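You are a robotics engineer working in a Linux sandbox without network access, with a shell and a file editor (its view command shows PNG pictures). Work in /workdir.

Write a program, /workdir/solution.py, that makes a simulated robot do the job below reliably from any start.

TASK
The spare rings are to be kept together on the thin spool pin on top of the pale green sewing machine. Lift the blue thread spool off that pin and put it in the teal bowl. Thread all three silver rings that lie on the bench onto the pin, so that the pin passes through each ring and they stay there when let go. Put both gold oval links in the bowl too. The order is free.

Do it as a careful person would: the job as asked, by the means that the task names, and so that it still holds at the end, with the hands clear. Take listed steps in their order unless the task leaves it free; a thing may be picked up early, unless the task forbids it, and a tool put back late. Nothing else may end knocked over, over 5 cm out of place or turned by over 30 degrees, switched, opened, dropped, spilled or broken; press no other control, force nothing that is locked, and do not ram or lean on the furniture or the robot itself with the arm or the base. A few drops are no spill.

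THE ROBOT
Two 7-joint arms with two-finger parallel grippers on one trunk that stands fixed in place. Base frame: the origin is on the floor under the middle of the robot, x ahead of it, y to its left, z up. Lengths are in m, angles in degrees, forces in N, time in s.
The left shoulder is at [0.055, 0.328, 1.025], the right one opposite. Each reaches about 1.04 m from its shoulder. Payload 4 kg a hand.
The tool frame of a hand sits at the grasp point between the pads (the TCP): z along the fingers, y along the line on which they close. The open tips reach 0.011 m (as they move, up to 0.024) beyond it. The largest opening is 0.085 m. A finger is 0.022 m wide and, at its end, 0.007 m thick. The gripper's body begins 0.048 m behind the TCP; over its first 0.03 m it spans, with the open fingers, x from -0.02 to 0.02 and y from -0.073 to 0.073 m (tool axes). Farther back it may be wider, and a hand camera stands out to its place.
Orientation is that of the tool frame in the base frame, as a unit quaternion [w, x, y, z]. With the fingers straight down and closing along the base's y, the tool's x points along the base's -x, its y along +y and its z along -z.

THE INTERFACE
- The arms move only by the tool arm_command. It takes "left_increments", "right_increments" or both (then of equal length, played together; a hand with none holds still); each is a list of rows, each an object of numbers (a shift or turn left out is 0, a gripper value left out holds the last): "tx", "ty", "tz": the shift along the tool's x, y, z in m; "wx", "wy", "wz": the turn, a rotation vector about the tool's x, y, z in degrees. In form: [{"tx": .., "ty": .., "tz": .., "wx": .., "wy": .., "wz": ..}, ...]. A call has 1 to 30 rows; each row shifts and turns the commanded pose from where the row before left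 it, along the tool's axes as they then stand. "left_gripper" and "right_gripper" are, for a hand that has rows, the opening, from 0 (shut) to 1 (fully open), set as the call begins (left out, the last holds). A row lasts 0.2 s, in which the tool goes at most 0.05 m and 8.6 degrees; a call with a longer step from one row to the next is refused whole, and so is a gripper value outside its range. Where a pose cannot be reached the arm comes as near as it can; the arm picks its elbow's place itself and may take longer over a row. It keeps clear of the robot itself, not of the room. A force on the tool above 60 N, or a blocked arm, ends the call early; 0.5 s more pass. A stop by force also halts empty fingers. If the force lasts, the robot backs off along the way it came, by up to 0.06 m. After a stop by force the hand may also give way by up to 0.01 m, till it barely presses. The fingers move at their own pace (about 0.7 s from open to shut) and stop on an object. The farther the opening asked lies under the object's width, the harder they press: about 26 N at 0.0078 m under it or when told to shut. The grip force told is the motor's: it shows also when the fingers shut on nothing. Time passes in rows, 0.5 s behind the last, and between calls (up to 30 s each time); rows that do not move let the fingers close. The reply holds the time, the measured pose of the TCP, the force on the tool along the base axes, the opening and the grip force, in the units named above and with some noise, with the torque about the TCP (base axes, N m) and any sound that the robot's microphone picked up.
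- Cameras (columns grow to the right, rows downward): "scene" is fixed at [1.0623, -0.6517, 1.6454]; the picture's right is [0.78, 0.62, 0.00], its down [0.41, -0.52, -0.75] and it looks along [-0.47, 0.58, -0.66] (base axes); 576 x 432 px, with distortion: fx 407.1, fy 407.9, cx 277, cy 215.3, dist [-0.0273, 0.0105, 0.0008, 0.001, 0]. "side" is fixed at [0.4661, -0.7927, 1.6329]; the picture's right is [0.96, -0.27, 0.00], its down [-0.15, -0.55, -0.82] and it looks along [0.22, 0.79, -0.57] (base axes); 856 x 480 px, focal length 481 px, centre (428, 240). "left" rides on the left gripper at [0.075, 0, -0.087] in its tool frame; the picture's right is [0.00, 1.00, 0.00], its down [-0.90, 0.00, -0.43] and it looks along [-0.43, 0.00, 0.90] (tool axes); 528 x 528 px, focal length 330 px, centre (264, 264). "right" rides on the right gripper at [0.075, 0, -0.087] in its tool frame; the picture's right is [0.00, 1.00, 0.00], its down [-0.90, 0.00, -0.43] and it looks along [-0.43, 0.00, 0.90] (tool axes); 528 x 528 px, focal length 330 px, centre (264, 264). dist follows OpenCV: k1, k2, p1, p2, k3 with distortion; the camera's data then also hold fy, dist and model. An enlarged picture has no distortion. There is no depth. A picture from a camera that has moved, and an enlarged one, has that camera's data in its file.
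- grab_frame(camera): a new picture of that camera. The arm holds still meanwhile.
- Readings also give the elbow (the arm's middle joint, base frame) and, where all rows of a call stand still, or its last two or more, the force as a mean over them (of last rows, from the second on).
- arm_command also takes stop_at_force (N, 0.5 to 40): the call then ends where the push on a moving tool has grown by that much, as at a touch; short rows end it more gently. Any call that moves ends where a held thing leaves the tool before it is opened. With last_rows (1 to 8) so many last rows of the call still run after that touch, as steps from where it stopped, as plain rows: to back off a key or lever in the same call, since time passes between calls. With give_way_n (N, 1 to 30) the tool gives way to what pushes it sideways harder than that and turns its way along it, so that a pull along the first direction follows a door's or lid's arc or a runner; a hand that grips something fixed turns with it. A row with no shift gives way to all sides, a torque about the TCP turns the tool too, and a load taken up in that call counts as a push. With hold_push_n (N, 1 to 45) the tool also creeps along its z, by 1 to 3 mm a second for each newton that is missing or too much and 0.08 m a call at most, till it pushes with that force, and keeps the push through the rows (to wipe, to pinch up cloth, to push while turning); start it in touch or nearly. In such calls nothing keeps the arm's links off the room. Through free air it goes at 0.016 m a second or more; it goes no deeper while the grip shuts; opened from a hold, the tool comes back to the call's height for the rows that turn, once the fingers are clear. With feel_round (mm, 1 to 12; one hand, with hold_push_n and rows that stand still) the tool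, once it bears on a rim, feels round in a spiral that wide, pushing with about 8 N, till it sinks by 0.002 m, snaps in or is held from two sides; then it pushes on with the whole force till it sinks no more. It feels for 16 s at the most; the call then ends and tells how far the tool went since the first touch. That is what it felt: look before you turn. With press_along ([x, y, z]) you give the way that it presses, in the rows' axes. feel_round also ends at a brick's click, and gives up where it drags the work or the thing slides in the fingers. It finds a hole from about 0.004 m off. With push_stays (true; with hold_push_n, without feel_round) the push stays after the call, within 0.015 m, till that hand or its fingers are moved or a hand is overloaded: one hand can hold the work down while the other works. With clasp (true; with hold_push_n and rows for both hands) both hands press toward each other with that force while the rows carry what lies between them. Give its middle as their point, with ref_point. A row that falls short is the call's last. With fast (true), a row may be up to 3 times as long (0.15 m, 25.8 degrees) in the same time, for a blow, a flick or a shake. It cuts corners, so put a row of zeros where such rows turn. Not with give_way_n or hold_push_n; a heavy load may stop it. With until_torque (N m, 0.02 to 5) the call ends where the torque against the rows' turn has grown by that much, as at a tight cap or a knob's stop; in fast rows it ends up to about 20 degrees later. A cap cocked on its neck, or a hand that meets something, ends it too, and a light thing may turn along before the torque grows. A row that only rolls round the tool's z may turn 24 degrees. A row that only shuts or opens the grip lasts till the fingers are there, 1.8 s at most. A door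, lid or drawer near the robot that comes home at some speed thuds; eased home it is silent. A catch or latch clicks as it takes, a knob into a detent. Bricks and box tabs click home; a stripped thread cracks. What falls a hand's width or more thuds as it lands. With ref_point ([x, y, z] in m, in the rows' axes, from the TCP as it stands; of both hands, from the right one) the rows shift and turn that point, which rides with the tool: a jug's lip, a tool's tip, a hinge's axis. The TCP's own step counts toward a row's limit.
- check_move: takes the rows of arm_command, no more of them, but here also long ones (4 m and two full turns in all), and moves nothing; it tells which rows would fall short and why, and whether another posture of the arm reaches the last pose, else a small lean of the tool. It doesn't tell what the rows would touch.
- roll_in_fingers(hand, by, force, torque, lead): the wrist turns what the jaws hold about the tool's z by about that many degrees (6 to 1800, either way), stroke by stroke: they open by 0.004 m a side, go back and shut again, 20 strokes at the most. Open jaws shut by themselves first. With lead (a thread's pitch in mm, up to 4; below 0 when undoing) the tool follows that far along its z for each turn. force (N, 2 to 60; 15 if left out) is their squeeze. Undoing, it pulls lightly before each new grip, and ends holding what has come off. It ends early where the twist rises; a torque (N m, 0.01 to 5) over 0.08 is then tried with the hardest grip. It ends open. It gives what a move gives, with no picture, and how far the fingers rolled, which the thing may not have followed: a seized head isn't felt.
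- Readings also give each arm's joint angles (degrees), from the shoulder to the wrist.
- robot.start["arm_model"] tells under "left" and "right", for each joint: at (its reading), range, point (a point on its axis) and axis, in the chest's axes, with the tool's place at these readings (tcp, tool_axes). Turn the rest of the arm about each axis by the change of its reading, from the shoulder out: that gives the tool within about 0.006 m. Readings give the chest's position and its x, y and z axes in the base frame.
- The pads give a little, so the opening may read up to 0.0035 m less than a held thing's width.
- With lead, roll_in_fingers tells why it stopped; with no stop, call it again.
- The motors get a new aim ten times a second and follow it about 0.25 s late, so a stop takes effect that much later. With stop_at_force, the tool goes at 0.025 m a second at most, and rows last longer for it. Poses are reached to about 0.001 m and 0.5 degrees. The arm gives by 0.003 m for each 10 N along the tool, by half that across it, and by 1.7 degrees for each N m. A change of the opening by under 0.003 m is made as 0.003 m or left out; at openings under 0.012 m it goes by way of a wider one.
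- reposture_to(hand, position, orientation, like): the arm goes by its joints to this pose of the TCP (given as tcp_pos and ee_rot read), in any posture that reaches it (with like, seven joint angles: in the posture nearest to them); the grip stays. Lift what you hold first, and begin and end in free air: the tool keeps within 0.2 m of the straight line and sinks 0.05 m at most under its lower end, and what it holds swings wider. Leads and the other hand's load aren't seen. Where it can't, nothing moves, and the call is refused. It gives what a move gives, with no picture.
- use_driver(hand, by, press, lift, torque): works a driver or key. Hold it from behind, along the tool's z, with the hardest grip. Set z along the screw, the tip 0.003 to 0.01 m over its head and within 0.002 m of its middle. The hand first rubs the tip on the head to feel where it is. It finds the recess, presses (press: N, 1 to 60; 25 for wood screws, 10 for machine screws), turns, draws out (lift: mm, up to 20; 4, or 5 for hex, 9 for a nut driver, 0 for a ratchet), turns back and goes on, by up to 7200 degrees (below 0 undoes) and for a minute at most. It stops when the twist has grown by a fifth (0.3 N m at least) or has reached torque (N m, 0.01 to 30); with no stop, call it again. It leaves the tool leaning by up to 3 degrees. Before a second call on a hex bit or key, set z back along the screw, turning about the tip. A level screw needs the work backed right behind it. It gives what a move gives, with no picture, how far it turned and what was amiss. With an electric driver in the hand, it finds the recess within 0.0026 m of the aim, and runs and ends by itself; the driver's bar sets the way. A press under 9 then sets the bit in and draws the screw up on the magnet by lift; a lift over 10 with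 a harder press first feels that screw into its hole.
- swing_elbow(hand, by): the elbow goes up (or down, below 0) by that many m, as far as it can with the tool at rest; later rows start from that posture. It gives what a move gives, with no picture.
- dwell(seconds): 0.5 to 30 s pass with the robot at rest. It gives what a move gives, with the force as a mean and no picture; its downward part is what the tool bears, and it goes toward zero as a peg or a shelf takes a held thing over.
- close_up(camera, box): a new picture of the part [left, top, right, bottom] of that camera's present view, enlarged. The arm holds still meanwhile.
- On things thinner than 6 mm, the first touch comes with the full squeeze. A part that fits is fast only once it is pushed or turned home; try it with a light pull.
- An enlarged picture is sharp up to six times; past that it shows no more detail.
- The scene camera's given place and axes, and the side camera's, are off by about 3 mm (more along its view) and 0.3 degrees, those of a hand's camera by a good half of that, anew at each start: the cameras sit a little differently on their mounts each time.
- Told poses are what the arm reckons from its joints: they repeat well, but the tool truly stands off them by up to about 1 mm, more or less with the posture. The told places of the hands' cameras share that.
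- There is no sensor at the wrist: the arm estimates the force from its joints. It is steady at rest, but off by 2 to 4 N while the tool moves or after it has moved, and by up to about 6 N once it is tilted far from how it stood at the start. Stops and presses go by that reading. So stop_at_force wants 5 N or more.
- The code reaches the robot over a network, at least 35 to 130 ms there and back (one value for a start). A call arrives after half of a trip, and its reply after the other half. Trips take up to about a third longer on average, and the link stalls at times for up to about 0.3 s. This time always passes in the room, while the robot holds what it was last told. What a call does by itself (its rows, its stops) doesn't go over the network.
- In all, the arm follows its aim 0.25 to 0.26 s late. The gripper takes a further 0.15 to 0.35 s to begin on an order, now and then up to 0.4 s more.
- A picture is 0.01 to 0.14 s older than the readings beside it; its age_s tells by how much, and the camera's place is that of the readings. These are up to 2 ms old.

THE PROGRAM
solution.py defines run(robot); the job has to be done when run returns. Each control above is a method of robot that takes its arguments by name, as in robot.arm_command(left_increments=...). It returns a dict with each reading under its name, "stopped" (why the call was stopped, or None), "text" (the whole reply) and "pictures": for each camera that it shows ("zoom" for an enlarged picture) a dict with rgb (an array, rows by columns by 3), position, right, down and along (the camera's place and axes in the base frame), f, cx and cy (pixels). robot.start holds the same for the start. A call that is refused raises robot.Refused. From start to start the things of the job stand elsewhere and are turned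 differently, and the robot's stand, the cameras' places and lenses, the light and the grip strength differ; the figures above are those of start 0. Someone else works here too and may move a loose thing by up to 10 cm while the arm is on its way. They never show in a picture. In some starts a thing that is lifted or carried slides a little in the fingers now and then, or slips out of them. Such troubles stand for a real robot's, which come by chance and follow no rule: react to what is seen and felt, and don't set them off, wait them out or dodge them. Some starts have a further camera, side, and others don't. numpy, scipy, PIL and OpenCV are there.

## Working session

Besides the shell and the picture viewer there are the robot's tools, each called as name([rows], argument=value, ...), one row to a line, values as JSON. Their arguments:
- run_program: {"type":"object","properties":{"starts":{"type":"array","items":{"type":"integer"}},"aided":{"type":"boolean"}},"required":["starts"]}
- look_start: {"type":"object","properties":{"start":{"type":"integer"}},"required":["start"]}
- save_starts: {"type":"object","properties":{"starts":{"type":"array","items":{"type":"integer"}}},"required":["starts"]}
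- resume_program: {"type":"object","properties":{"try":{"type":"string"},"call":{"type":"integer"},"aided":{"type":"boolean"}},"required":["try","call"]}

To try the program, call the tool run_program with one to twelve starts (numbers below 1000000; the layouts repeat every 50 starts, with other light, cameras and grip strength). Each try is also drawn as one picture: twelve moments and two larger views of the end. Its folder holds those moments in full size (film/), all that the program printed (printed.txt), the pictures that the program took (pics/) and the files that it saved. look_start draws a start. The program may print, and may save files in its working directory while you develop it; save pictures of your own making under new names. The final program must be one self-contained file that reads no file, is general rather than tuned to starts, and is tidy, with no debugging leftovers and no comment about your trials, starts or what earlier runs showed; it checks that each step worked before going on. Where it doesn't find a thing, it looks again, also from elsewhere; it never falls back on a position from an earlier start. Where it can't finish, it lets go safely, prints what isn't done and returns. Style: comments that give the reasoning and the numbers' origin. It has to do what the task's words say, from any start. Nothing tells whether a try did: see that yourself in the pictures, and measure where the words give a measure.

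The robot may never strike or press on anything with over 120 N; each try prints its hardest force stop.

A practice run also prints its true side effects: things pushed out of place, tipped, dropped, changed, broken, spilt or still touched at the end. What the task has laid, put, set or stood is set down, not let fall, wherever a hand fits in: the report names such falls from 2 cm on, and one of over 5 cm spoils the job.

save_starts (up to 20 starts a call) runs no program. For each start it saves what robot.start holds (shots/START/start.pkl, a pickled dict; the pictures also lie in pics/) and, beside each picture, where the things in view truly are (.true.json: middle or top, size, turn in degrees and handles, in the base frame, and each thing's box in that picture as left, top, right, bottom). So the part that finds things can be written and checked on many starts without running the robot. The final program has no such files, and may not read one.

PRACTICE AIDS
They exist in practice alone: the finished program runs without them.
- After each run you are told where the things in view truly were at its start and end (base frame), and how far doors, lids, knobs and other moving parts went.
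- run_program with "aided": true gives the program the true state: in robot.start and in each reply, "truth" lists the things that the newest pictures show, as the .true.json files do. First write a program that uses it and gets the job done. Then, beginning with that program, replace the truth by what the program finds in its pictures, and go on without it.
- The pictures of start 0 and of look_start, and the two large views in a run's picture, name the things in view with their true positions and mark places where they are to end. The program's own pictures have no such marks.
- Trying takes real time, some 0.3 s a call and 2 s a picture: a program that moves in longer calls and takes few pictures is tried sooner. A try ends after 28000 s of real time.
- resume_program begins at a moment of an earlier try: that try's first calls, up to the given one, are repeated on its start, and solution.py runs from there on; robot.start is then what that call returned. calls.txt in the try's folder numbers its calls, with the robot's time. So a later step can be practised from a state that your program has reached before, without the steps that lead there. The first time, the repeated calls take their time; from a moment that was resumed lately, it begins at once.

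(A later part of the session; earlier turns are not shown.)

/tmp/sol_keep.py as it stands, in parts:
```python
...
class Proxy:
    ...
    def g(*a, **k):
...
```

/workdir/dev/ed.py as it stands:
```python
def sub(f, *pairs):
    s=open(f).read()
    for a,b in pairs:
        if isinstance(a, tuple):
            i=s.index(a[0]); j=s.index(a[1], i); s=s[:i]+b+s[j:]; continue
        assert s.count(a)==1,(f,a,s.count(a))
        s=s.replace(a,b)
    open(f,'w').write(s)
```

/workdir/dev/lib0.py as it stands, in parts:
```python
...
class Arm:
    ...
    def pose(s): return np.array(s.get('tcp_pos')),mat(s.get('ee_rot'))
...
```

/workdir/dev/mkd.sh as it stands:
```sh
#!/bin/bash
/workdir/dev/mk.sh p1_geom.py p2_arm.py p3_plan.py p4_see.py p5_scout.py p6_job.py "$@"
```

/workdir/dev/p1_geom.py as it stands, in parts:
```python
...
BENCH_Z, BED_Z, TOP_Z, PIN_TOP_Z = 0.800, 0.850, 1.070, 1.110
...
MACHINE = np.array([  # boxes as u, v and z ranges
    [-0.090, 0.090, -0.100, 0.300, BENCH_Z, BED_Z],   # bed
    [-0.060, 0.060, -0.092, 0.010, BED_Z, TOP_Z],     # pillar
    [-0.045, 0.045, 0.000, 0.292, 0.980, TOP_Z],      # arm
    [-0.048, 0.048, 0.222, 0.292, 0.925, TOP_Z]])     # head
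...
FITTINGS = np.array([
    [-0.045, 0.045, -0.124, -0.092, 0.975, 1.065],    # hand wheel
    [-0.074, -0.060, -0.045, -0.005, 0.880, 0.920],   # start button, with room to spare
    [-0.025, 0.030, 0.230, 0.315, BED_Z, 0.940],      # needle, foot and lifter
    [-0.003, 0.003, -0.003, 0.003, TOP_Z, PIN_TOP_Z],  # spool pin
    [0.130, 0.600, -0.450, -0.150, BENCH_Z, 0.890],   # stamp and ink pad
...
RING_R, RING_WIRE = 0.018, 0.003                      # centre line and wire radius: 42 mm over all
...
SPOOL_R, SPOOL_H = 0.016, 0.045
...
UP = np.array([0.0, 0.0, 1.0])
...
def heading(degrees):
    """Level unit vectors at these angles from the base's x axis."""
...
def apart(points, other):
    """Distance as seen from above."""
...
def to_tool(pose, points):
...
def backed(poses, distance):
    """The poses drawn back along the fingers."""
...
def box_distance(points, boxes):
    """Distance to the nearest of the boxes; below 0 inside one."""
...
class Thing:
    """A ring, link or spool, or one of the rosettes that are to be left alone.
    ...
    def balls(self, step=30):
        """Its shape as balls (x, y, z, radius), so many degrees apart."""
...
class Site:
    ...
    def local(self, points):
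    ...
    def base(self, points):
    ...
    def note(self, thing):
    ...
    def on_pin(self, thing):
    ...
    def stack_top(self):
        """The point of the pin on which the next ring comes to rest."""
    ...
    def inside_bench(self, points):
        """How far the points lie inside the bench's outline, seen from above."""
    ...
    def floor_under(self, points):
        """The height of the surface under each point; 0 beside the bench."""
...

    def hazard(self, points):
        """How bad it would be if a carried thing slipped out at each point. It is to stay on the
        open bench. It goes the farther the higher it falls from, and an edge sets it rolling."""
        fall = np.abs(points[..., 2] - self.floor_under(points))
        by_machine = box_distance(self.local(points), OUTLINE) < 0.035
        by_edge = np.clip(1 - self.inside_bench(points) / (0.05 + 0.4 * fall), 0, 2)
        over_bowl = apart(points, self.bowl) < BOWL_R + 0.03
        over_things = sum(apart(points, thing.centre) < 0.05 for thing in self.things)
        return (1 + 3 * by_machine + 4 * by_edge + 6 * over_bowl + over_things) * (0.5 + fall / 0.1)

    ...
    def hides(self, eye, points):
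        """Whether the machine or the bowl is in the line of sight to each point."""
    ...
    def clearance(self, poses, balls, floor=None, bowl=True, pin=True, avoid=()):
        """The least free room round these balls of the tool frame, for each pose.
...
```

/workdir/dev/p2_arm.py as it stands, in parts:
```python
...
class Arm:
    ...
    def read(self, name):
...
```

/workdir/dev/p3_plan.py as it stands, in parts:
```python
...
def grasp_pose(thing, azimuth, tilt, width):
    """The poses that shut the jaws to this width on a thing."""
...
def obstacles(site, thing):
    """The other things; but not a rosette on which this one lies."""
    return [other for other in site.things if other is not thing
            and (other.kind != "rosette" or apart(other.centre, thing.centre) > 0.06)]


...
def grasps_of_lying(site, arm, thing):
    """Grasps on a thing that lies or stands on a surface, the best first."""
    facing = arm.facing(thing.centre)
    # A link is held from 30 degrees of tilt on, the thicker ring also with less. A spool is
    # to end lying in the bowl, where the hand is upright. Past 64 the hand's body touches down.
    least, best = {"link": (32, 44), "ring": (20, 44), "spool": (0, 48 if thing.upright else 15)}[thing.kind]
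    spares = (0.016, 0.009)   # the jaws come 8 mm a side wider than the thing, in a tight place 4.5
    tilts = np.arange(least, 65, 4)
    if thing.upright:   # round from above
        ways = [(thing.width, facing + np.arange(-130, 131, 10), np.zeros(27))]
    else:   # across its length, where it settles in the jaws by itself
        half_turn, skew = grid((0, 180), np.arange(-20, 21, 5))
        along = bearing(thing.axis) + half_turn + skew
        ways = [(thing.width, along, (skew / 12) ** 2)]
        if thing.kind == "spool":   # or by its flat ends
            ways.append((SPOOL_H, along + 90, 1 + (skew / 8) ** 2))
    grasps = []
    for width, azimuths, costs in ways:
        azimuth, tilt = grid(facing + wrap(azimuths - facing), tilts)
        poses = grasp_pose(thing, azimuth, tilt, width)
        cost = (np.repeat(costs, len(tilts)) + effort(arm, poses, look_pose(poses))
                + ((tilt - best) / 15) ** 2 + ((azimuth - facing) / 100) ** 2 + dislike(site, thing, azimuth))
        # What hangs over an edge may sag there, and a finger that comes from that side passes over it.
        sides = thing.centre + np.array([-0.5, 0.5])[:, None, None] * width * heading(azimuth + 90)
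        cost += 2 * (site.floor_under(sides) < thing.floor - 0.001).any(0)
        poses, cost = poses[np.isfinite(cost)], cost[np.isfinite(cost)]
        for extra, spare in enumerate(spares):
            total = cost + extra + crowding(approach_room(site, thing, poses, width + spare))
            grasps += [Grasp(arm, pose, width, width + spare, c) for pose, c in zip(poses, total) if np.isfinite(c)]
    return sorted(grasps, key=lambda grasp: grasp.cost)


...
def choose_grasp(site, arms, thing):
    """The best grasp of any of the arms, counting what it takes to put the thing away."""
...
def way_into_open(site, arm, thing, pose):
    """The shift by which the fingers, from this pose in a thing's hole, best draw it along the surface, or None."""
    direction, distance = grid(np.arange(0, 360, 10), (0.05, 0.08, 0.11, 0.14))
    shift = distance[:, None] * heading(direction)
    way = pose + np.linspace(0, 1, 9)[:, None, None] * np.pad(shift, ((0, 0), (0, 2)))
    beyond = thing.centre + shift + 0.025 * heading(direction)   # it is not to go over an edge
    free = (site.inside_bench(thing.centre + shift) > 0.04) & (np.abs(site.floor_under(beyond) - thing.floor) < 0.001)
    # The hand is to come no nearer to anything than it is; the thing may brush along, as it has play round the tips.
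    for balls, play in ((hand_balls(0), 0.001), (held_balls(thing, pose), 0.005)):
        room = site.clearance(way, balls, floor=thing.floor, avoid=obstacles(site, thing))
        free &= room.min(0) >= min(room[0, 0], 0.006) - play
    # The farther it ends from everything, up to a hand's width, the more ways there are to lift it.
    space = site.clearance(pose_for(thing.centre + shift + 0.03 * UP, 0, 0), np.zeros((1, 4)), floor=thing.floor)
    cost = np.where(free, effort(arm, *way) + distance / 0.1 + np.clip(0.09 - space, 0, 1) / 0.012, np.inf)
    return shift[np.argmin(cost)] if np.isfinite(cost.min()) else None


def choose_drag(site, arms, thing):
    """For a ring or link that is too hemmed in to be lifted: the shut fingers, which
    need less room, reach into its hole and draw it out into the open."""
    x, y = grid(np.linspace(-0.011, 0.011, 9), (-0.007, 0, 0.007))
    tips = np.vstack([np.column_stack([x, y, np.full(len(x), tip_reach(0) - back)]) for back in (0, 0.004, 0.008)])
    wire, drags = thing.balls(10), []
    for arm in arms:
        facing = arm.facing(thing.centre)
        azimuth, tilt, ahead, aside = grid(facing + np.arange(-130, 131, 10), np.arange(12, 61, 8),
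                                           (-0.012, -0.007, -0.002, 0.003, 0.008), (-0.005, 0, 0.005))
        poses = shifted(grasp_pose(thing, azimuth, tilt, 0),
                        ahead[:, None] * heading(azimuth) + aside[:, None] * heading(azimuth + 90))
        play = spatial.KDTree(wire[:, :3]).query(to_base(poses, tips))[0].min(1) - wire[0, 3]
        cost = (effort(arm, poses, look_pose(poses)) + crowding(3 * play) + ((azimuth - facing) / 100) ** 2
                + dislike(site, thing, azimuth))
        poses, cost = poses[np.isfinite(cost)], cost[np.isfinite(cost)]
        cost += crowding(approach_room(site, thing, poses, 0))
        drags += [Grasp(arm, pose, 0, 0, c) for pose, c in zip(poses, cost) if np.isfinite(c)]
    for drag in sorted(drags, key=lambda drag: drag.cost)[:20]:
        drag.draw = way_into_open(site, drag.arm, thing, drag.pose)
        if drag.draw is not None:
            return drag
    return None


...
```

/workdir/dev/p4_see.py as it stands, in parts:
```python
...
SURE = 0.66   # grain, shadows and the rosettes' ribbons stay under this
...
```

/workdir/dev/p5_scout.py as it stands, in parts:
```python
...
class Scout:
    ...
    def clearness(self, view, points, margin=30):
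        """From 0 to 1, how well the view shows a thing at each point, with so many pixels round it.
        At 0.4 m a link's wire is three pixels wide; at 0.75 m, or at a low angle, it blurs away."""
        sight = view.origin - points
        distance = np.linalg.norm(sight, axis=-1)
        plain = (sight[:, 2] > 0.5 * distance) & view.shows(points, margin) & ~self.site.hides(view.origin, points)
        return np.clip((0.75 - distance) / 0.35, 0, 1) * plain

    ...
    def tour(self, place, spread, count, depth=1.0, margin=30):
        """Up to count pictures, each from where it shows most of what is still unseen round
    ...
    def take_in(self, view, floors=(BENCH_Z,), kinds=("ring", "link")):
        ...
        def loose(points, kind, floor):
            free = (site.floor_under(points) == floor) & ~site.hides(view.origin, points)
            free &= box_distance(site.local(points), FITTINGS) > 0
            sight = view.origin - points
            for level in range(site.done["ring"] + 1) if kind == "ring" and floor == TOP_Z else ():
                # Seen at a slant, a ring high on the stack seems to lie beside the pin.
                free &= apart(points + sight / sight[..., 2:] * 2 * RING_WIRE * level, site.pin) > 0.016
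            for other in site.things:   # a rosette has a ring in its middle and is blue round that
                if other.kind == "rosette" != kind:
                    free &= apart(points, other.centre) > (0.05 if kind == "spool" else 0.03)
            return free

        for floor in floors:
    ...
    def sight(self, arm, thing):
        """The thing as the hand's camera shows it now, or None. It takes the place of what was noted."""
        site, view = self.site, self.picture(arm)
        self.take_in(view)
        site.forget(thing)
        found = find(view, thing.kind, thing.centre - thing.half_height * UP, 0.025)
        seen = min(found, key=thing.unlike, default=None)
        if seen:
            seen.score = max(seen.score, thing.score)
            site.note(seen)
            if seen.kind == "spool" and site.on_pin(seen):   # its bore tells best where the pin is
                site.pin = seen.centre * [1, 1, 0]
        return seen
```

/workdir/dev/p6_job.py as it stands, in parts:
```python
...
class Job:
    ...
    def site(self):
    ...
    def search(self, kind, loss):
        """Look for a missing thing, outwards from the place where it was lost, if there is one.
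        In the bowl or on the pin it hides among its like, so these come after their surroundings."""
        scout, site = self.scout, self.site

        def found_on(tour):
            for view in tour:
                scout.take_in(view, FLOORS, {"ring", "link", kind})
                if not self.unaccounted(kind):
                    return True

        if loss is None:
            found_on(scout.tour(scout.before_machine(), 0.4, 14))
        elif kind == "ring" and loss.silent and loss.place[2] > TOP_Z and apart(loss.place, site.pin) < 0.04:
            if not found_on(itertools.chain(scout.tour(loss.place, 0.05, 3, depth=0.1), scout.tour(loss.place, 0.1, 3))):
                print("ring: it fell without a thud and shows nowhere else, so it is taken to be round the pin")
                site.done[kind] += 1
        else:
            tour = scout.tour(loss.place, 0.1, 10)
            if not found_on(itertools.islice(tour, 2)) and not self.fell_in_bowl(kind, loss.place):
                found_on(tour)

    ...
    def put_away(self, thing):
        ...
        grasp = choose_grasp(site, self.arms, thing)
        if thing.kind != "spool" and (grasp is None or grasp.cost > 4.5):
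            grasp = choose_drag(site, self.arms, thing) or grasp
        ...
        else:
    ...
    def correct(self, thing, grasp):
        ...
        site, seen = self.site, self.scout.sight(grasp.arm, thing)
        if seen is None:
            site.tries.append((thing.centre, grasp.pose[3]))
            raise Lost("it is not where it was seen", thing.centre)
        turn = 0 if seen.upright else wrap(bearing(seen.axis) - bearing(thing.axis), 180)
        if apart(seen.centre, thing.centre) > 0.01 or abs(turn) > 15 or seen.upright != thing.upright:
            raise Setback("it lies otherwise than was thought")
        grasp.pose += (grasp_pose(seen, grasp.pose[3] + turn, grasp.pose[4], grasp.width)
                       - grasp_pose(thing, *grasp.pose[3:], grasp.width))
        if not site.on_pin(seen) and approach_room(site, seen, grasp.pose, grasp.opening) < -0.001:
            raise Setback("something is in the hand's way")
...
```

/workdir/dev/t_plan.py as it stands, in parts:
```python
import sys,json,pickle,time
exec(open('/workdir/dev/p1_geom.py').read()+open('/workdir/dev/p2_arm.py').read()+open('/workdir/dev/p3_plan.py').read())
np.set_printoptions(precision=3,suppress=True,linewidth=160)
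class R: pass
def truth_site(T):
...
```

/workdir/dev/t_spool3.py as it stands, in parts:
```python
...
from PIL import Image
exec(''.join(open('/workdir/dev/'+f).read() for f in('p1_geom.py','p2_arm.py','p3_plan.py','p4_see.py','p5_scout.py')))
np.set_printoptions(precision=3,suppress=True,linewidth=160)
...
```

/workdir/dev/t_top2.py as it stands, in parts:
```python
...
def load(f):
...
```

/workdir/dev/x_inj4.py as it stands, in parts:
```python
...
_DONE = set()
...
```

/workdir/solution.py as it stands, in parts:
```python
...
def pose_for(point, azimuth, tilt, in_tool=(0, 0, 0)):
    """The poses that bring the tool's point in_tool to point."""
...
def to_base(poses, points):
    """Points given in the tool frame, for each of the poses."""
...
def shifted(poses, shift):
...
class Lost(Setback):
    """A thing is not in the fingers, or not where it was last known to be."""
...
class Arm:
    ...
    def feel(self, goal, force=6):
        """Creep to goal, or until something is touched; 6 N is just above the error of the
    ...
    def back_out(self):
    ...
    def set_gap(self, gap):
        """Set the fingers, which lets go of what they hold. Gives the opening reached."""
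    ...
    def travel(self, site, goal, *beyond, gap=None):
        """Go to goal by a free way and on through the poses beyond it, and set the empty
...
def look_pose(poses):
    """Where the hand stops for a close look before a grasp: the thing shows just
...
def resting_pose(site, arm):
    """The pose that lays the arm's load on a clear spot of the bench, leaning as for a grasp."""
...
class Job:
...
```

View /tmp/edge.png

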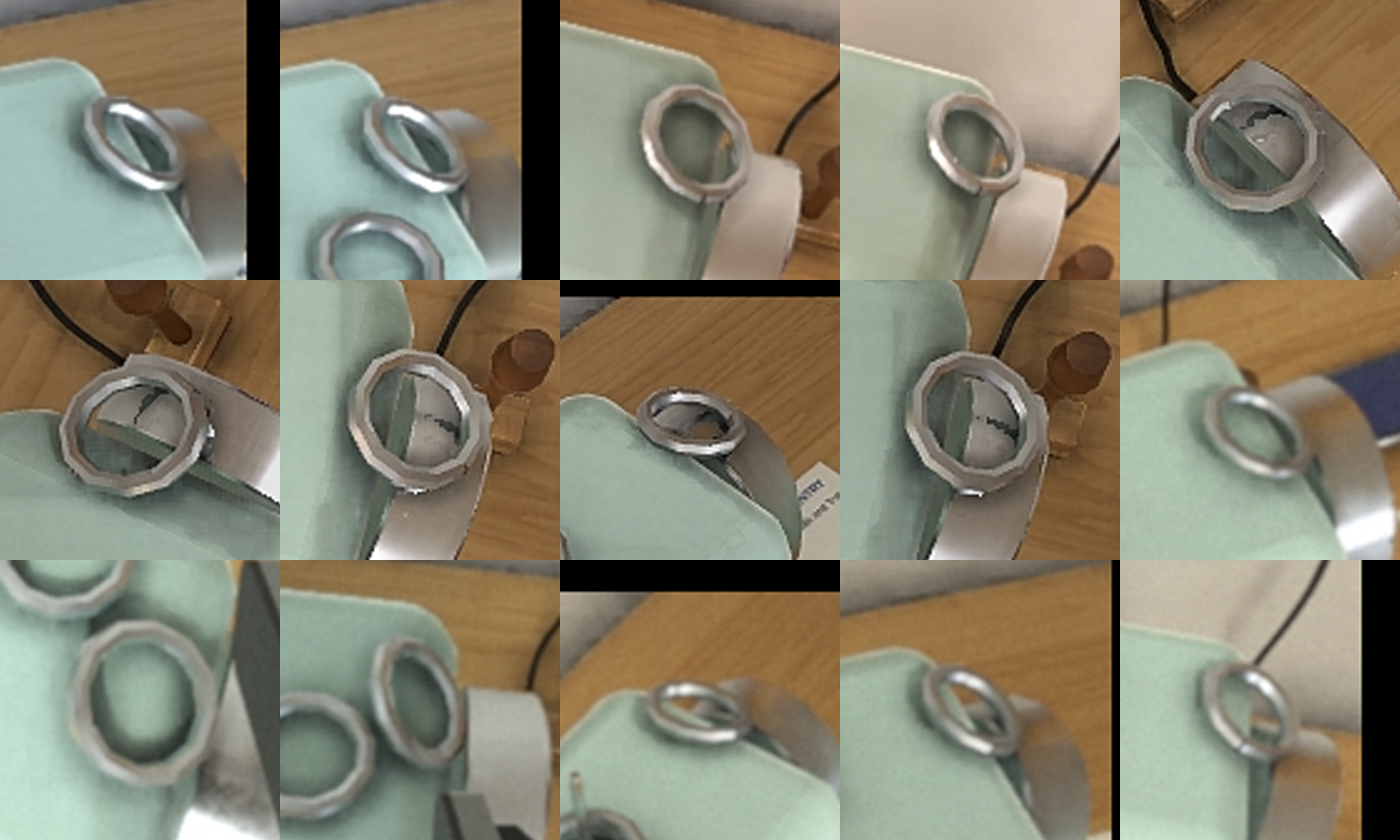

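```bash
cd /workdir/dev; python3 - <<'E'
from ed import sub
sub('p3_plan.py',
('''        # What hangs over an edge may sag there, and a finger that comes from that side passes over it.
        sides = thing.centre + np.array([-0.5, 0.5])[:, None, None] * width * heading(azimuth + 90)
        cost += 2 * (site.floor_under(sides) < thing.floor - 0.001).any(0)
''',''),
('''    """The other things; but not a rosette on which this one lies."""
    return [other for other in site.things if other is not thing
            and (other.kind != "rosette" or apart(other.centre, thing.centre) > 0.06)]
''','''    """The other things and the rings on the pin; but not a rosette on which this one lies."""
    stack = [Thing("ring", site.stack_top() - RING_WIRE * UP, UP)] if site.done["ring"] else []
    return [other for other in site.things + stack if other is not thing
            and (other.kind != "rosette" or apart(other.centre, thing.centre) > 0.06)]
'''),
('''(0.05, 0.08, 0.11, 0.14))''','''(0.03, 0.05, 0.08, 0.11, 0.14))'''),
('''    beyond = thing.centre + shift + 0.025 * heading(direction)   # it is not to go over an edge
    free = (site.inside_bench(thing.centre + shift) > 0.04) & (np.abs(site.floor_under(beyond) - thing.floor) < 0.001)
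''','''    free = (site.inside_bench(thing.centre + shift) > 0.04) & ~site.by_edge(thing.centre + shift, 0.03)
'''),
('''    """For a ring or link that is too hemmed in to be lifted: the shut fingers, which
    need less room, reach into its hole and draw it out into the open."""''',
'''    """For a ring or link that is too hemmed in to be lifted, or sags over an edge: the shut
    fingers, which need less room, reach into its hole and draw it out into the open."""'''))
sub('p1_geom.py',
('''    def hazard(self, points):''','''    def by_edge(self, points, reach):
        """Whether the surface under each point falls away within reach of it."""
        around = points[..., None, :] + reach * heading(np.arange(0.0, 360, 30))
        return (self.floor_under(around) < points[..., 2:] - 0.02).any(-1)

    def by_rosette(self, points, reach):
        return np.any([apart(points, thing.centre) < reach for thing in self.things if thing.kind == "rosette"], axis=0)

    def hazard(self, points):'''),
('''        by_edge = np.clip(1 - self.inside_bench(points) / (0.05 + 0.4 * fall), 0, 2)''',
 '''        by_brink = np.clip(1 - self.inside_bench(points) / (0.05 + 0.4 * fall), 0, 2)'''),
('4 * by_edge +','4 * by_brink +'))
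sub('p5_scout.py',
('''        At 0.4 m a link's wire is three pixels wide; at 0.75 m, or at a low angle, it blurs away."""''',
'''        At 0.4 m a link's wire is three pixels wide; at 0.75 m, or at a low angle, it blurs away.
        On top of the machine a ring may lean on the grey hand wheel, and then needs a nearer view."""'''),
('''        return np.clip((0.75 - distance) / 0.35, 0, 1) * plain''',
'''        return np.clip((np.where(points[:, 2] > TOP_Z, 0.57, 0.75) - distance) / 0.35, 0, 1) * plain'''),
('''            free = (site.floor_under(points) == floor) & ~site.hides(view.origin, points)
            free &= box_distance(site.local(points), FITTINGS) > 0
''','''            free = site.floor_under(points) == floor
            if floor == TOP_Z:   # the hand wheel bears a ring whose middle is a little beyond the edge
                free = box_distance(site.local(points), MACHINE) < 0.012 + points[..., 2] - floor
            free &= ~site.hides(view.origin, points) & (box_distance(site.local(points), FITTINGS) > 0)
'''),
('''            for other in site.things:   # a rosette has a ring in its middle and is blue round that
                if other.kind == "rosette" != kind:
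                    free &= apart(points, other.centre) > (0.05 if kind == "spool" else 0.03)
            return free
''','''            if kind != "rosette":   # that has a ring in its middle and is blue round it
                free &= ~site.by_rosette(points, 0.05 if kind == "spool" else 0.03)
            return free
'''),
('''        if seen:
            seen.score = max(seen.score, thing.score)
            site.note(seen)
            if seen.kind == "spool" and site.on_pin(seen):   # its bore tells best where the pin is
                site.pin = seen.centre * [1, 1, 0]
        return seen''','''        if seen is None:
            return None
        seen.score = max(seen.score, thing.score)
        if site.by_rosette(seen.centre, 0.03 if seen.score >= SURE else 0.06):   # its button, or its pleats
            return None
        site.note(seen)
        if seen.kind == "spool" and site.on_pin(seen):   # its bore tells best where the pin is
            site.pin = seen.centre * [1, 1, 0]
        return seen'''))
sub('p6_job.py',
('''        if thing.kind != "spool" and (grasp is None or grasp.cost > 4.5):''',
'''        if thing.kind != "spool" and (grasp is None or grasp.cost > 4.5 or site.by_edge(thing.centre, RING_R)):'''),
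('''            if not found_on(itertools.chain(scout.tour(loss.place, 0.05, 3, depth=0.1), scout.tour(loss.place, 0.1, 3))):
''','''            if not found_on(scout.tour(loss.place, 0.05, 3, depth=0.1)) and not found_on(scout.tour(loss.place, 0.1, 3)):
'''))
E
cat t_plan.py | head -50; sed -n 1,30p p2_arm.py | head -5
```

```text
import sys,json,pickle,time
exec(open('/workdir/dev/p1_geom.py').read()+open('/workdir/dev/p2_arm.py').read()+open('/workdir/dev/p3_plan.py').read())
np.set_printoptions(precision=3,suppress=True,linewidth=160)
class R: pass
def truth_site(T):
    P=[x for x in T if x['name']=='spool pin'][0]; site=Site(P['top'],P['yaw']+90)
    for x in T:
        if x['name']=='bowl': site.bowl=np.array([*x['centre'][:2],.8])
        k={'harness ring':'ring','hook link':'link','thread spool':'spool'}.get(x['name'])
        if k: site.things.append(Thing(k,np.array(x['centre']),heading(float(x['yaw'])) if k=='link' else UP))
    return site
if __name__=='__main__':
  for s in map(int,sys.argv[1:]):
    r=R(); r.start=pickle.load(open(f'/workdir/shots/{s}/start.pkl','rb'))
    site=truth_site(json.load(open(f'/workdir/shots/{s}/pics/000_scene.true.json'))['things'])
    arms=[Arm(r,'left'),Arm(r,'right')]
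    for t in sorted(site.things,key=lambda t:t.kind):
        t0=time.time(); g=choose_grasp(site,arms,t)
        if g is None: print(s,t.kind,t.centre,'NONE'); continue
        if t.kind=='ring': o=threading_poses(site,g.arm,to_tool(g.pose,t.centre),to_tool(g.pose,g.pose[:3]+UP)); o='pin tilt %.0f cost %.1f'%(o[0][4],o[2])
        else: L=held_balls(t,g.pose); o=bowl_release(site,g.arm,L,g.width+LET_GO); o='bowl tilt %.0f h %.3f cost %.1f'%(o[0][4],to_base(o[0],L[:,:3]).mean(0)[2]-.807,o[1])
        sk=wrap(g.pose[3]-bearing(t.axis),180) if t.kind=='link' else 0
        print(s,t.kind,site.local(t.centre)[:2],g.arm.hand,'rel az %.0f tilt %.0f skew %.0f'%(g.pose[3]-g.arm.facing(t.centre),g.pose[4],sk),'open %.3f cost %.1f'%(g.opening,g.cost),o,'%.1fs'%(time.time()-t0),flush=True)

# ---------------------------------------------------------------------------
# Moving an arm
# ---------------------------------------------------------------------------
class Setback(Exception):
```

```bash
cd /workdir/dev; cat > t_rolled.py <<'E'
import sys
exec(open('/workdir/dev/t_plan.py').read().split("if __name__")[0])
from multiprocessing import Pool
def one(k):
    rng=np.random.default_rng(k); s=k%50
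    r=R(); r.start=pickle.load(open(f'/workdir/shots/{s}/start.pkl','rb'))
    T=[t for c in ('scene','side','left','right') if __import__('os').path.exists(f'/workdir/shots/{s}/pics/000_{c}.true.json') for t in json.load(open(f'/workdir/shots/{s}/pics/000_{c}.true.json'))['things']]
    site=truth_site(T); site.things=[]
    arms=[Arm(r,'left'),Arm(r,'right')]
    mode=('bowl','bed')[k//100]
    for _ in range(1000):
        if mode=='bowl':
            b=rng.uniform(-180,180); axis=heading(b+90+rng.normal(0,25)); c=site.bowl+0.12*heading(b)+SPOOL_R*UP; d=-heading(b)
        else:
            axis=heading(site.yaw+90+rng.normal(0,15)); c=site.base([-0.15,rng.uniform(-0.1,0.3),BENCH_Z+SPOOL_R]); d=heading(site.yaw)
        t=Thing('spool',c,axis)
        room=lambda:site.clearance(np.zeros(5),np.column_stack([to_tool(np.zeros(5),t.balls()[:,:3]),t.balls()[:,3]]),floor=BENCH_Z)
        if room()<0: continue
        while room()>0: t.centre=t.centre+0.001*d
        t.centre=t.centre-d*abs(rng.normal(0,0.008))
        if site.inside_bench(t.centre)>0.02: break
    site.things=[t]; g=choose_grasp(site,arms,t)
    return mode,s,site.local(t.centre)[:2].round(3),round(float(apart(t.centre,site.bowl)),3),None if g is None else (g.arm.hand,g.width,round(float(g.cost),1),int(g.pose[4]))
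if __name__=='__main__':
    with Pool(2) as p: O=p.map(one,list(range(0,100))+list(range(100,150)))
    for m in('bowl','bed'):
        X=[o for o in O if o[0]==m]; print(m,len(X),'none',sum(o[4] is None for o in X),'by ends',sum(o[4] is not None and o[4][1]==SPOOL_H for o in X),'costs',np.percentile([o[4][2] for o in X if o[4]],[25,50,75,95]))
    pickle.dump(O,open('/tmp/rolled.pkl','wb'))
E
time python3 t_rolled.py
```

```text
bowl 100 none 30 by ends 67 costs [ 6.525  7.65   9.075 13.875]
bed 50 none 1 by ends 48 costs [ 5.4   6.7   7.7  10.86]
real	4m8.766s
user	7m5.327s
sys	0m28.062s
```

```bash
cd /workdir/dev; python3 - <<'E'
from ed import sub
sub('p3_plan.py',
('''        ways = [(thing.width, facing + np.arange(-130, 131, 10), np.zeros(27))]''','''        ways = [(thing.width, 0, facing + np.arange(-130, 131, 10), np.zeros(27))]'''),
('''        ways = [(thing.width, along, (skew / 12) ** 2)]
        if thing.kind == "spool":   # or by its flat ends
            ways.append((SPOOL_H, along + 90, 1 + (skew / 8) ** 2))
    grasps = []
    for width, azimuths, costs in ways:
''','''        ways = [(thing.width, 0, along, (skew / 12) ** 2)]
        if thing.kind == "spool":   # or by its flat ends; in a tight place the tips stop short and get only 10 mm of them
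            ways += [(SPOOL_H, short, along + 90, 1 + short / 0.007 + (skew / 8) ** 2) for short in (0, 0.014)]
    grasps = []
    for width, short, azimuths, costs in ways:
'''),
('''        poses = grasp_pose(thing, azimuth, tilt, width)
        cost = (np.repeat''','''        poses = backed(grasp_pose(thing, azimuth, tilt, width), short)
        cost = (np.repeat'''))
E
cp /tmp/rolled.pkl /tmp/rolled0.pkl; sed -i 's/list(range(0,100))+list(range(100,150))/list(range(0,100))+list(range(100,104))/' t_rolled.py; time python3 t_rolled.py; python3 -c "
import pickle
for o in pickle.load(open('/tmp/rolled.pkl','rb')):
    if o[4] is None: print(o)"
```

```text
bowl 100 none 16 by ends 81 costs [ 6.775  8.05   9.975 14.95 ]
bed 4 none 0 by ends 4 costs [5.9  6.45 6.7  6.7 ]
('bowl', 3, array([-0.252,  0.329]), 0.065, None)
('bowl', 13, array([-0.201,  0.276]), 0.073, None)
('bowl', 24, array([-0.147,  0.093]), 0.071, None)
('bowl', 26, array([-0.11 ,  0.324]), 0.083, None)
('bowl', 39, array([-0.148,  0.328]), 0.063, None)
('bowl', 48, array([-0.223,  0.181]), 0.072, None)
('bowl', 49, array([-0.239,  0.262]), 0.072, None)
('bowl', 2, array([-0.117,  0.354]), 0.063, None)
('bowl', 11, array([-0.173,  0.2  ]), 0.067, None)
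('bowl', 12, array([-0.236,  0.378]), 0.075, None)
('bowl', 13, array([-0.126,  0.381]), 0.086, None)
('bowl', 26, array([-0.117,  0.359]), 0.082, None)
('bowl', 31, array([-0.179,  0.159]), 0.072, None)
('bowl', 35, array([-0.25,  0.23]), 0.065, None)
('bowl', 40, array([-0.173,  0.377]), 0.076, None)
('bowl', 49, array([-0.223,  0.319]), 0.063, None)
real	3m15.536s
user	5m46.764s
sys	0m21.269s
```

```bash
cd /workdir/dev; cat >> x_inj4.py <<'E'
_SETS = [[(0.006, -0.08), (-0.036, -0.045), (-0.02, -0.08)], [(0.0, -0.09), (0.033, -0.045), (0.015, -0.083)],
         [(-0.022, -0.018), (0.0, -0.082), (0.02, -0.02)]]
_into = Job.into_bowl
def _into2(job, arm, thing):
    if 'spool' in _DONE: return _into(job, arm, thing)
    _DONE.add('spool'); site = job.site
    pose = resting_pose(site, arm); held = arm.load[:, :3].mean(0)
    place = to_base(pose, held[None])[0]
    pose = pose_for(place + 0.03 * UP, pose[3], 4, held)
    arm.travel(site, pose); arm.feel(shifted(pose, -0.035 * UP))
    arm.set_gap(0.06); arm.way_out = [look_pose(arm.aim)]; arm.back_out()
    raise Lost('injected', place)
Job.into_bowl = _into2
_gl = grasps_of_lying
def grasps_of_lying(site, arm, thing):
    G = _gl(site, arm, thing)
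    return [g for g in G if g.width == SPOOL_H and to_tool(g.pose, thing.centre)[2] > 0.02 and g.pose[4] >= 40] or G
E
./mkd.sh; awk 'length>120' ../solution.py; ./mkd.sh x_log.py x_inj4.py
```

```text
        if thing.kind == "spool":   # or by its flat ends; in a tight place the tips stop short and get only 10 mm of them
            if not found_on(scout.tour(loss.place, 0.05, 3, depth=0.1)) and not found_on(scout.tour(loss.place, 0.1, 3)):
```

run_program(starts=[8,5,13,22,11,28], aided=true)

```text
start 8: the program ran to its end; ended at 371 s after 168 calls; force stops 0; side effects: none; picture: runs/057_start8/film.png
truly, at the start (base frame, m): thread spool middle [0.885, -0.05, 1.092], turned -90.0 degrees; bowl middle [0.611, 0.213, 0.831], turned 106.0 degrees; harness ring middle [0.664, -0.139, 0.803], turned -85.0 degrees; spool pin top [0.885, -0.05, 1.07], turned -90.0 degrees; harness ring middle [0.791, -0.28, 0.803], turned -135.0 degrees; harness ring middle [0.552, -0.171, 0.803], turned -31.0 degrees; hook link middle [0.655, 0.075, 0.802], turned -112.0 degrees; hook link middle [0.743, 0.281, 0.802], turned -100.0 degrees
truly, at the end (base frame, m): thread spool middle [0.611, 0.213, 0.826], turned -15.0 degrees; bowl middle [0.611, 0.213, 0.831], turned 106.0 degrees; harness ring middle [0.883, -0.051, 1.079], turned -85.0 degrees; spool pin top [0.885, -0.05, 1.07], turned -90.0 degrees; harness ring middle [0.887, -0.048, 1.085], turned -131.0 degrees; harness ring middle [0.885, -0.049, 1.073], turned 6.0 degrees; hook link middle [0.655, 0.075, 0.802], turned -112.0 degrees; hook link middle [0.743, 0.281, 0.802], turned -100.0 degrees
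truly, parts that move: sewing machine start button slides from 0 (shut) to 3 (open) mm: -0 at the start, -0 to -0 on the way, -0 at the end; ribbon drawer slides from 0 (shut) to 340 (open) mm: 0 at the start, 0 to 0 on the way, 0 at the end; presser foot lifter slides from 0 (shut) to 30 (open) mm: 0.3 at the start, 0.3 to 0.3 on the way, 0.3 at the end; sewing machine hand wheel turns from 0 (shut) to 360 (open) degrees: -0 at the start, -0.1 to -0 on the way, -0.1 at the end; bells drawer slides from 0 (shut) to 120 (open) mm: 0 at the start, 0 to 0 on the way, 0 at the end; snaps drawer slides from 0 (shut) to 120 (open) mm: 0 at the start, 0 to 0 on the way, 0 at the end
spool: the right arm did not get there (None)
spool: it had to be laid down on the way
ring: injected
ring: injected
ring: injected
ring: the jaws shut to 39 mm and do not have it
Done: spool and links in the bowl, rings on the pin.

start 5: the program ran to its end; ended at 356 s after 163 calls; force stops 0; side effects: none; picture: runs/057_start5/film.png
truly, at the start (base frame, m): thread spool middle [0.885, 0.0, 1.092], turned -90.0 degrees; bowl middle [0.644, 0.336, 0.831], turned 128.0 degrees; harness ring middle [0.702, 0.118, 0.803], turned 173.0 degrees; spool pin top [0.885, 0.0, 1.07], turned -90.0 degrees; harness ring middle [0.741, -0.148, 0.803], turned 40.0 degrees; harness ring middle [0.536, -0.115, 0.803], turned -160.0 degrees; hook link middle [0.627, -0.204, 0.802], turned -108.0 degrees; hook link middle [0.699, 0.005, 0.802], turned 96.0 degrees
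truly, at the end (base frame, m): thread spool middle [0.647, 0.346, 0.82], turned -105.0 degrees; bowl middle [0.644, 0.336, 0.831], turned 128.0 degrees; harness ring middle [0.884, -0.001, 1.073], turned 158.0 degrees; spool pin top [0.885, 0.0, 1.07], turned -90.0 degrees; harness ring middle [0.883, -0.002, 1.079], turned 46.0 degrees; harness ring middle [0.887, -0.001, 1.085], turned -168.0 degrees; hook link middle [0.627, -0.204, 0.802], turned -108.0 degrees; hook link middle [0.699, 0.005, 0.802], turned 96.0 degrees
truly, parts that move: sewing machine start button slides from 0 (shut) to 3 (open) mm: -0 at the start, -0 to -0 on the way, -0 at the end; sewing machine hand wheel turns from 0 (shut) to 360 (open) degrees: -0 at the start, -0.1 to -0 on the way, -0.1 at the end; ribbon drawer slides from 0 (shut) to 340 (open) mm: 0 at the start, 0 to 0 on the way, 0 at the end; presser foot lifter slides from 0 (shut) to 30 (open) mm: 0.3 at the start, 0.3 to 0.3 on the way, 0.3 at the end; bells drawer slides from 0 (shut) to 120 (open) mm: 0 at the start, 0 to 0 on the way, 0 at the end; snaps drawer slides from 0 (shut) to 120 (open) mm: 0 at the start, 0 to 0 on the way, 0 at the end
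spool: injected
ring: injected
ring: injected
ring: injected
ring: the jaws shut to 37 mm and do not have it
Done: spool and links in the bowl, rings on the pin.

start 13: the program ran to its end; ended at 567 s after 239 calls; force stops 0; side effects: none; picture: runs/057_start13/film.png
truly, at the start (base frame, m): thread spool middle [0.935, -0.05, 1.092], turned -90.0 degrees; bowl middle [0.729, 0.299, 0.831], turned -78.0 degrees; harness ring middle [0.587, -0.084, 0.803], turned 178.0 degrees; spool pin top [0.935, -0.05, 1.07], turned -90.0 degrees; harness ring middle [0.922, -0.297, 0.803], turned -96.0 degrees; harness ring middle [0.611, -0.178, 0.803], turned 57.0 degrees; hook link middle [0.704, -0.267, 0.802], turned 118.0 degrees; hook link middle [0.596, 0.189, 0.802], turned 36.0 degrees
truly, at the end (base frame, m): thread spool middle [0.73, 0.294, 0.82], turned -38.0 degrees; bowl middle [0.729, 0.299, 0.831], turned -78.0 degrees; harness ring middle [0.931, -0.051, 1.073], turned -156.0 degrees; spool pin top [0.935, -0.05, 1.07], turned -90.0 degrees; harness ring middle [0.934, -0.051, 1.079], turned -81.0 degrees; harness ring middle [1.273, -0.033, 0.803], turned 11.0 degrees; hook link middle [0.704, -0.267, 0.802], turned 118.0 degrees; hook link middle [0.596, 0.189, 0.802], turned 36.0 degrees
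truly, parts that move: sewing machine start button slides from 0 (shut) to 3 (open) mm: -0 at the start, -0 to -0 on the way, -0 at the end; sewing machine hand wheel turns from 0 (shut) to 360 (open) degrees: -0 at the start, -0.1 to -0 on the way, -0.1 at the end; ribbon drawer slides from 0 (shut) to 340 (open) mm: 0 at the start, 0 to 0 on the way, 0 at the end; presser foot lifter slides from 0 (shut) to 30 (open) mm: 0.3 at the start, 0.3 to 0.3 on the way, 0.3 at the end; bells drawer slides from 0 (shut) to 120 (open) mm: 0 at the start, 0 to 0 on the way, 0 at the end; hutch lamp switch turns from 0 (shut) to 50 (open) degrees: 50 at the start, 50 to 50 on the way, 50 at the end; snaps drawer slides from 0 (shut) to 120 (open) mm: 0 at the start, 0 to 0 on the way, 0 at the end; button press ram slides from 0 (shut) to 45 (open) mm: -0 at the start, -0 to -0 on the way, -0 at the end
spool: the left arm did not get there (None)
spool: it had to be laid down on the way
spool: it is not where it was seen
ring: injected
ring: injected
ring: injected
ring: it did not follow the fingers
ring: it is not where it was seen
Not done: 1 ring(s) not on the pin

start 22: the program ran to its end; ended at 356 s after 149 calls; force stops 0; side effects: none; picture: runs/057_start22/film.png
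truly, at the start (base frame, m): thread spool middle [0.661, 0.59, 1.092], turned -45.0 degrees; bowl middle [0.337, 0.573, 0.831], turned -56.0 degrees; harness ring middle [0.776, 0.47, 0.803], turned -164.0 degrees; spool pin top [0.661, 0.59, 1.07], turned -45.0 degrees; harness ring middle [0.827, 0.402, 0.803], turned -92.0 degrees; harness ring middle [0.588, 0.404, 0.803], turned -38.0 degrees; hook link middle [0.482, 0.384, 0.802], turned 160.0 degrees; hook link middle [0.41, 0.343, 0.802], turned -132.0 degrees; presser foot lifter middle [0.481, 0.78, 0.922], slid to 0.0003 (shut 0.0, open 0.03)
truly, at the end (base frame, m): thread spool middle [0.332, 0.574, 0.82], turned 18.0 degrees; bowl middle [0.337, 0.573, 0.831], turned -56.0 degrees; harness ring middle [0.66, 0.589, 1.079], turned 132.0 degrees; spool pin top [0.661, 0.59, 1.07], turned -45.0 degrees; harness ring middle [0.661, 0.59, 1.085], turned -81.0 degrees; harness ring middle [0.661, 0.59, 1.073], turned 8.0 degrees; hook link middle [0.482, 0.384, 0.802], turned 160.0 degrees; hook link middle [0.41, 0.343, 0.802], turned -132.0 degrees; sewing machine middle [0.59, 0.661, 0.955], turned -45.0 degrees; sewing machine start button middle [0.634, 0.528, 0.9], slid to -0.0 (shut 0.0, open 0.003); sewing machine hand wheel middle [0.739, 0.513, 1.02], turned to -0.1 degrees (shut 0.0, open 360.0)
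truly, parts that move: presser foot lifter slides from 0 (shut) to 30 (open) mm: 0.3 at the start, 0.3 to 0.3 on the way, 0.3 at the end; sewing machine hand wheel turns from 0 (shut) to 360 (open) degrees: -0 at the start, -0.1 to -0 on the way, -0.1 at the end; ribbon drawer slides from 0 (shut) to 340 (open) mm: 0 at the start, 0 to 0 on the way, 0 at the end; sewing machine start button slides from 0 (shut) to 3 (open) mm: -0 at the start, -0 to -0 on the way, -0 at the end; bells drawer slides from 0 (shut) to 120 (open) mm: 0 at the start, 0 to 0 on the way, 0 at the end; snaps drawer slides from 0 (shut) to 120 (open) mm: 0 at the start, 0 to 0 on the way, 0 at the end
spool: injected
ring: injected
ring: injected
ring: injected
Done: spool and links in the bowl, rings on the pin.

start 11: the program ran to its end; ended at 331 s after 158 calls; force stops 0; side effects: none; picture: runs/057_start11/film.png
truly, at the start (base frame, m): thread spool middle [0.935, 0.0, 1.092], turned -90.0 degrees; bowl middle [0.715, 0.247, 0.831], turned -71.0 degrees; harness ring middle [0.812, -0.161, 0.803], turned -14.0 degrees; spool pin top [0.935, 0.0, 1.07], turned -90.0 degrees; harness ring middle [0.949, -0.246, 0.803], turned 154.0 degrees; harness ring middle [0.689, -0.094, 0.803], turned 17.0 degrees; hook link middle [0.724, 0.129, 0.802], turned 162.0 degrees; hook link middle [0.615, 0.078, 0.802], turned 101.0 degrees
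truly, at the end (base frame, m): thread spool middle [0.717, 0.241, 0.82], turned -33.0 degrees; bowl middle [0.715, 0.247, 0.831], turned -71.0 degrees; harness ring middle [0.934, 0.0, 1.085], turned -18.0 degrees; spool pin top [0.935, 0.0, 1.07], turned -90.0 degrees; harness ring middle [0.931, 0.0, 1.079], turned 170.0 degrees; harness ring middle [0.933, 0.0, 1.073], turned 12.0 degrees; hook link middle [0.724, 0.129, 0.802], turned 162.0 degrees; hook link middle [0.615, 0.078, 0.802], turned 101.0 degrees
truly, parts that move: sewing machine start button slides from 0 (shut) to 3 (open) mm: -0 at the start, -0 to -0 on the way, -0 at the end; sewing machine hand wheel turns from 0 (shut) to 360 (open) degrees: -0 at the start, -0.1 to -0 on the way, -0.1 at the end; presser foot lifter slides from 0 (shut) to 30 (open) mm: 0.3 at the start, 0.3 to 0.3 on the way, 0.3 at the end; ribbon drawer slides from 0 (shut) to 340 (open) mm: 0 at the start, 0 to 0 on the way, 0 at the end; bells drawer slides from 0 (shut) to 120 (open) mm: 0 at the start, 0 to 0 on the way, 0 at the end; felt drawer slides from 0 (shut) to 340 (open) mm: 0 at the start, 0 to 0 on the way, 0 at the end; snaps drawer slides from 0 (shut) to 120 (open) mm: 0 at the start, 0 to 0 on the way, 0 at the end
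spool: the left arm did not get there (None)
spool: it had to be laid down on the way
ring: injected
ring: injected
ring: injected
Done: spool and links in the bowl, rings on the pin.

start 28: the program ran to its end; ended at 322 s after 143 calls; force stops 0; side effects: none; picture: runs/057_start28/film.png
truly, at the start (base frame, m): thread spool middle [0.661, 0.661, 1.092], turned -45.0 degrees; bowl middle [0.32, 0.769, 0.831], turned 133.0 degrees; harness ring middle [0.496, 0.617, 0.803], turned -138.0 degrees; spool pin top [0.661, 0.661, 1.07], turned -45.0 degrees; harness ring middle [0.556, 0.26, 0.803], turned 8.0 degrees; harness ring middle [0.739, 0.418, 0.803], turned -47.0 degrees; hook link middle [0.428, 0.723, 0.802], turned -43.0 degrees; hook link middle [0.55, 0.53, 0.802], turned -147.0 degrees; presser foot lifter middle [0.481, 0.851, 0.922], slid to 0.0003 (shut 0.0, open 0.03)
truly, at the end (base frame, m): thread spool middle [0.317, 0.768, 0.82], turned -5.0 degrees; bowl middle [0.32, 0.769, 0.831], turned 133.0 degrees; harness ring middle [0.661, 0.66, 1.085], turned -115.0 degrees; spool pin top [0.661, 0.661, 1.07], turned -45.0 degrees; harness ring middle [0.659, 0.661, 1.079], turned 69.0 degrees; harness ring middle [0.662, 0.662, 1.073], turned -25.0 degrees; hook link middle [0.428, 0.723, 0.802], turned -43.0 degrees; hook link middle [0.55, 0.53, 0.802], turned -147.0 degrees; sewing machine middle [0.59, 0.732, 0.955], turned -45.0 degrees; presser foot lifter middle [0.481, 0.851, 0.922], slid to 0.0003 (shut 0.0, open 0.03); sewing machine hand wheel middle [0.739, 0.584, 1.02], turned to -0.0 degrees (shut 0.0, open 360.0); sewing machine start button middle [0.634, 0.599, 0.9], slid to -0.0 (shut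 0.0, open 0.003)
truly, parts that move: presser foot lifter slides from 0 (shut) to 30 (open) mm: 0.3 at the start, 0.3 to 0.3 on the way, 0.3 at the end; sewing machine hand wheel turns from 0 (shut) to 360 (open) degrees: -0 at the start, -0 to -0 on the way, -0 at the end; sewing machine start button slides from 0 (shut) to 3 (open) mm: -0 at the start, -0 to -0 on the way, -0 at the end; ribbon drawer slides from 0 (shut) to 340 (open) mm: 0 at the start, 0 to 0 on the way, 0 at the end; bells drawer slides from 0 (shut) to 120 (open) mm: 0 at the start, 0 to 0 on the way, 0 at the end; snaps drawer slides from 0 (shut) to 120 (open) mm: 0 at the start, 0 to 0 on the way, 0 at the end
spool: injected
ring: injected
ring: injected
ring: injected
Done: spool and links in the bowl, rings on the pin.
```

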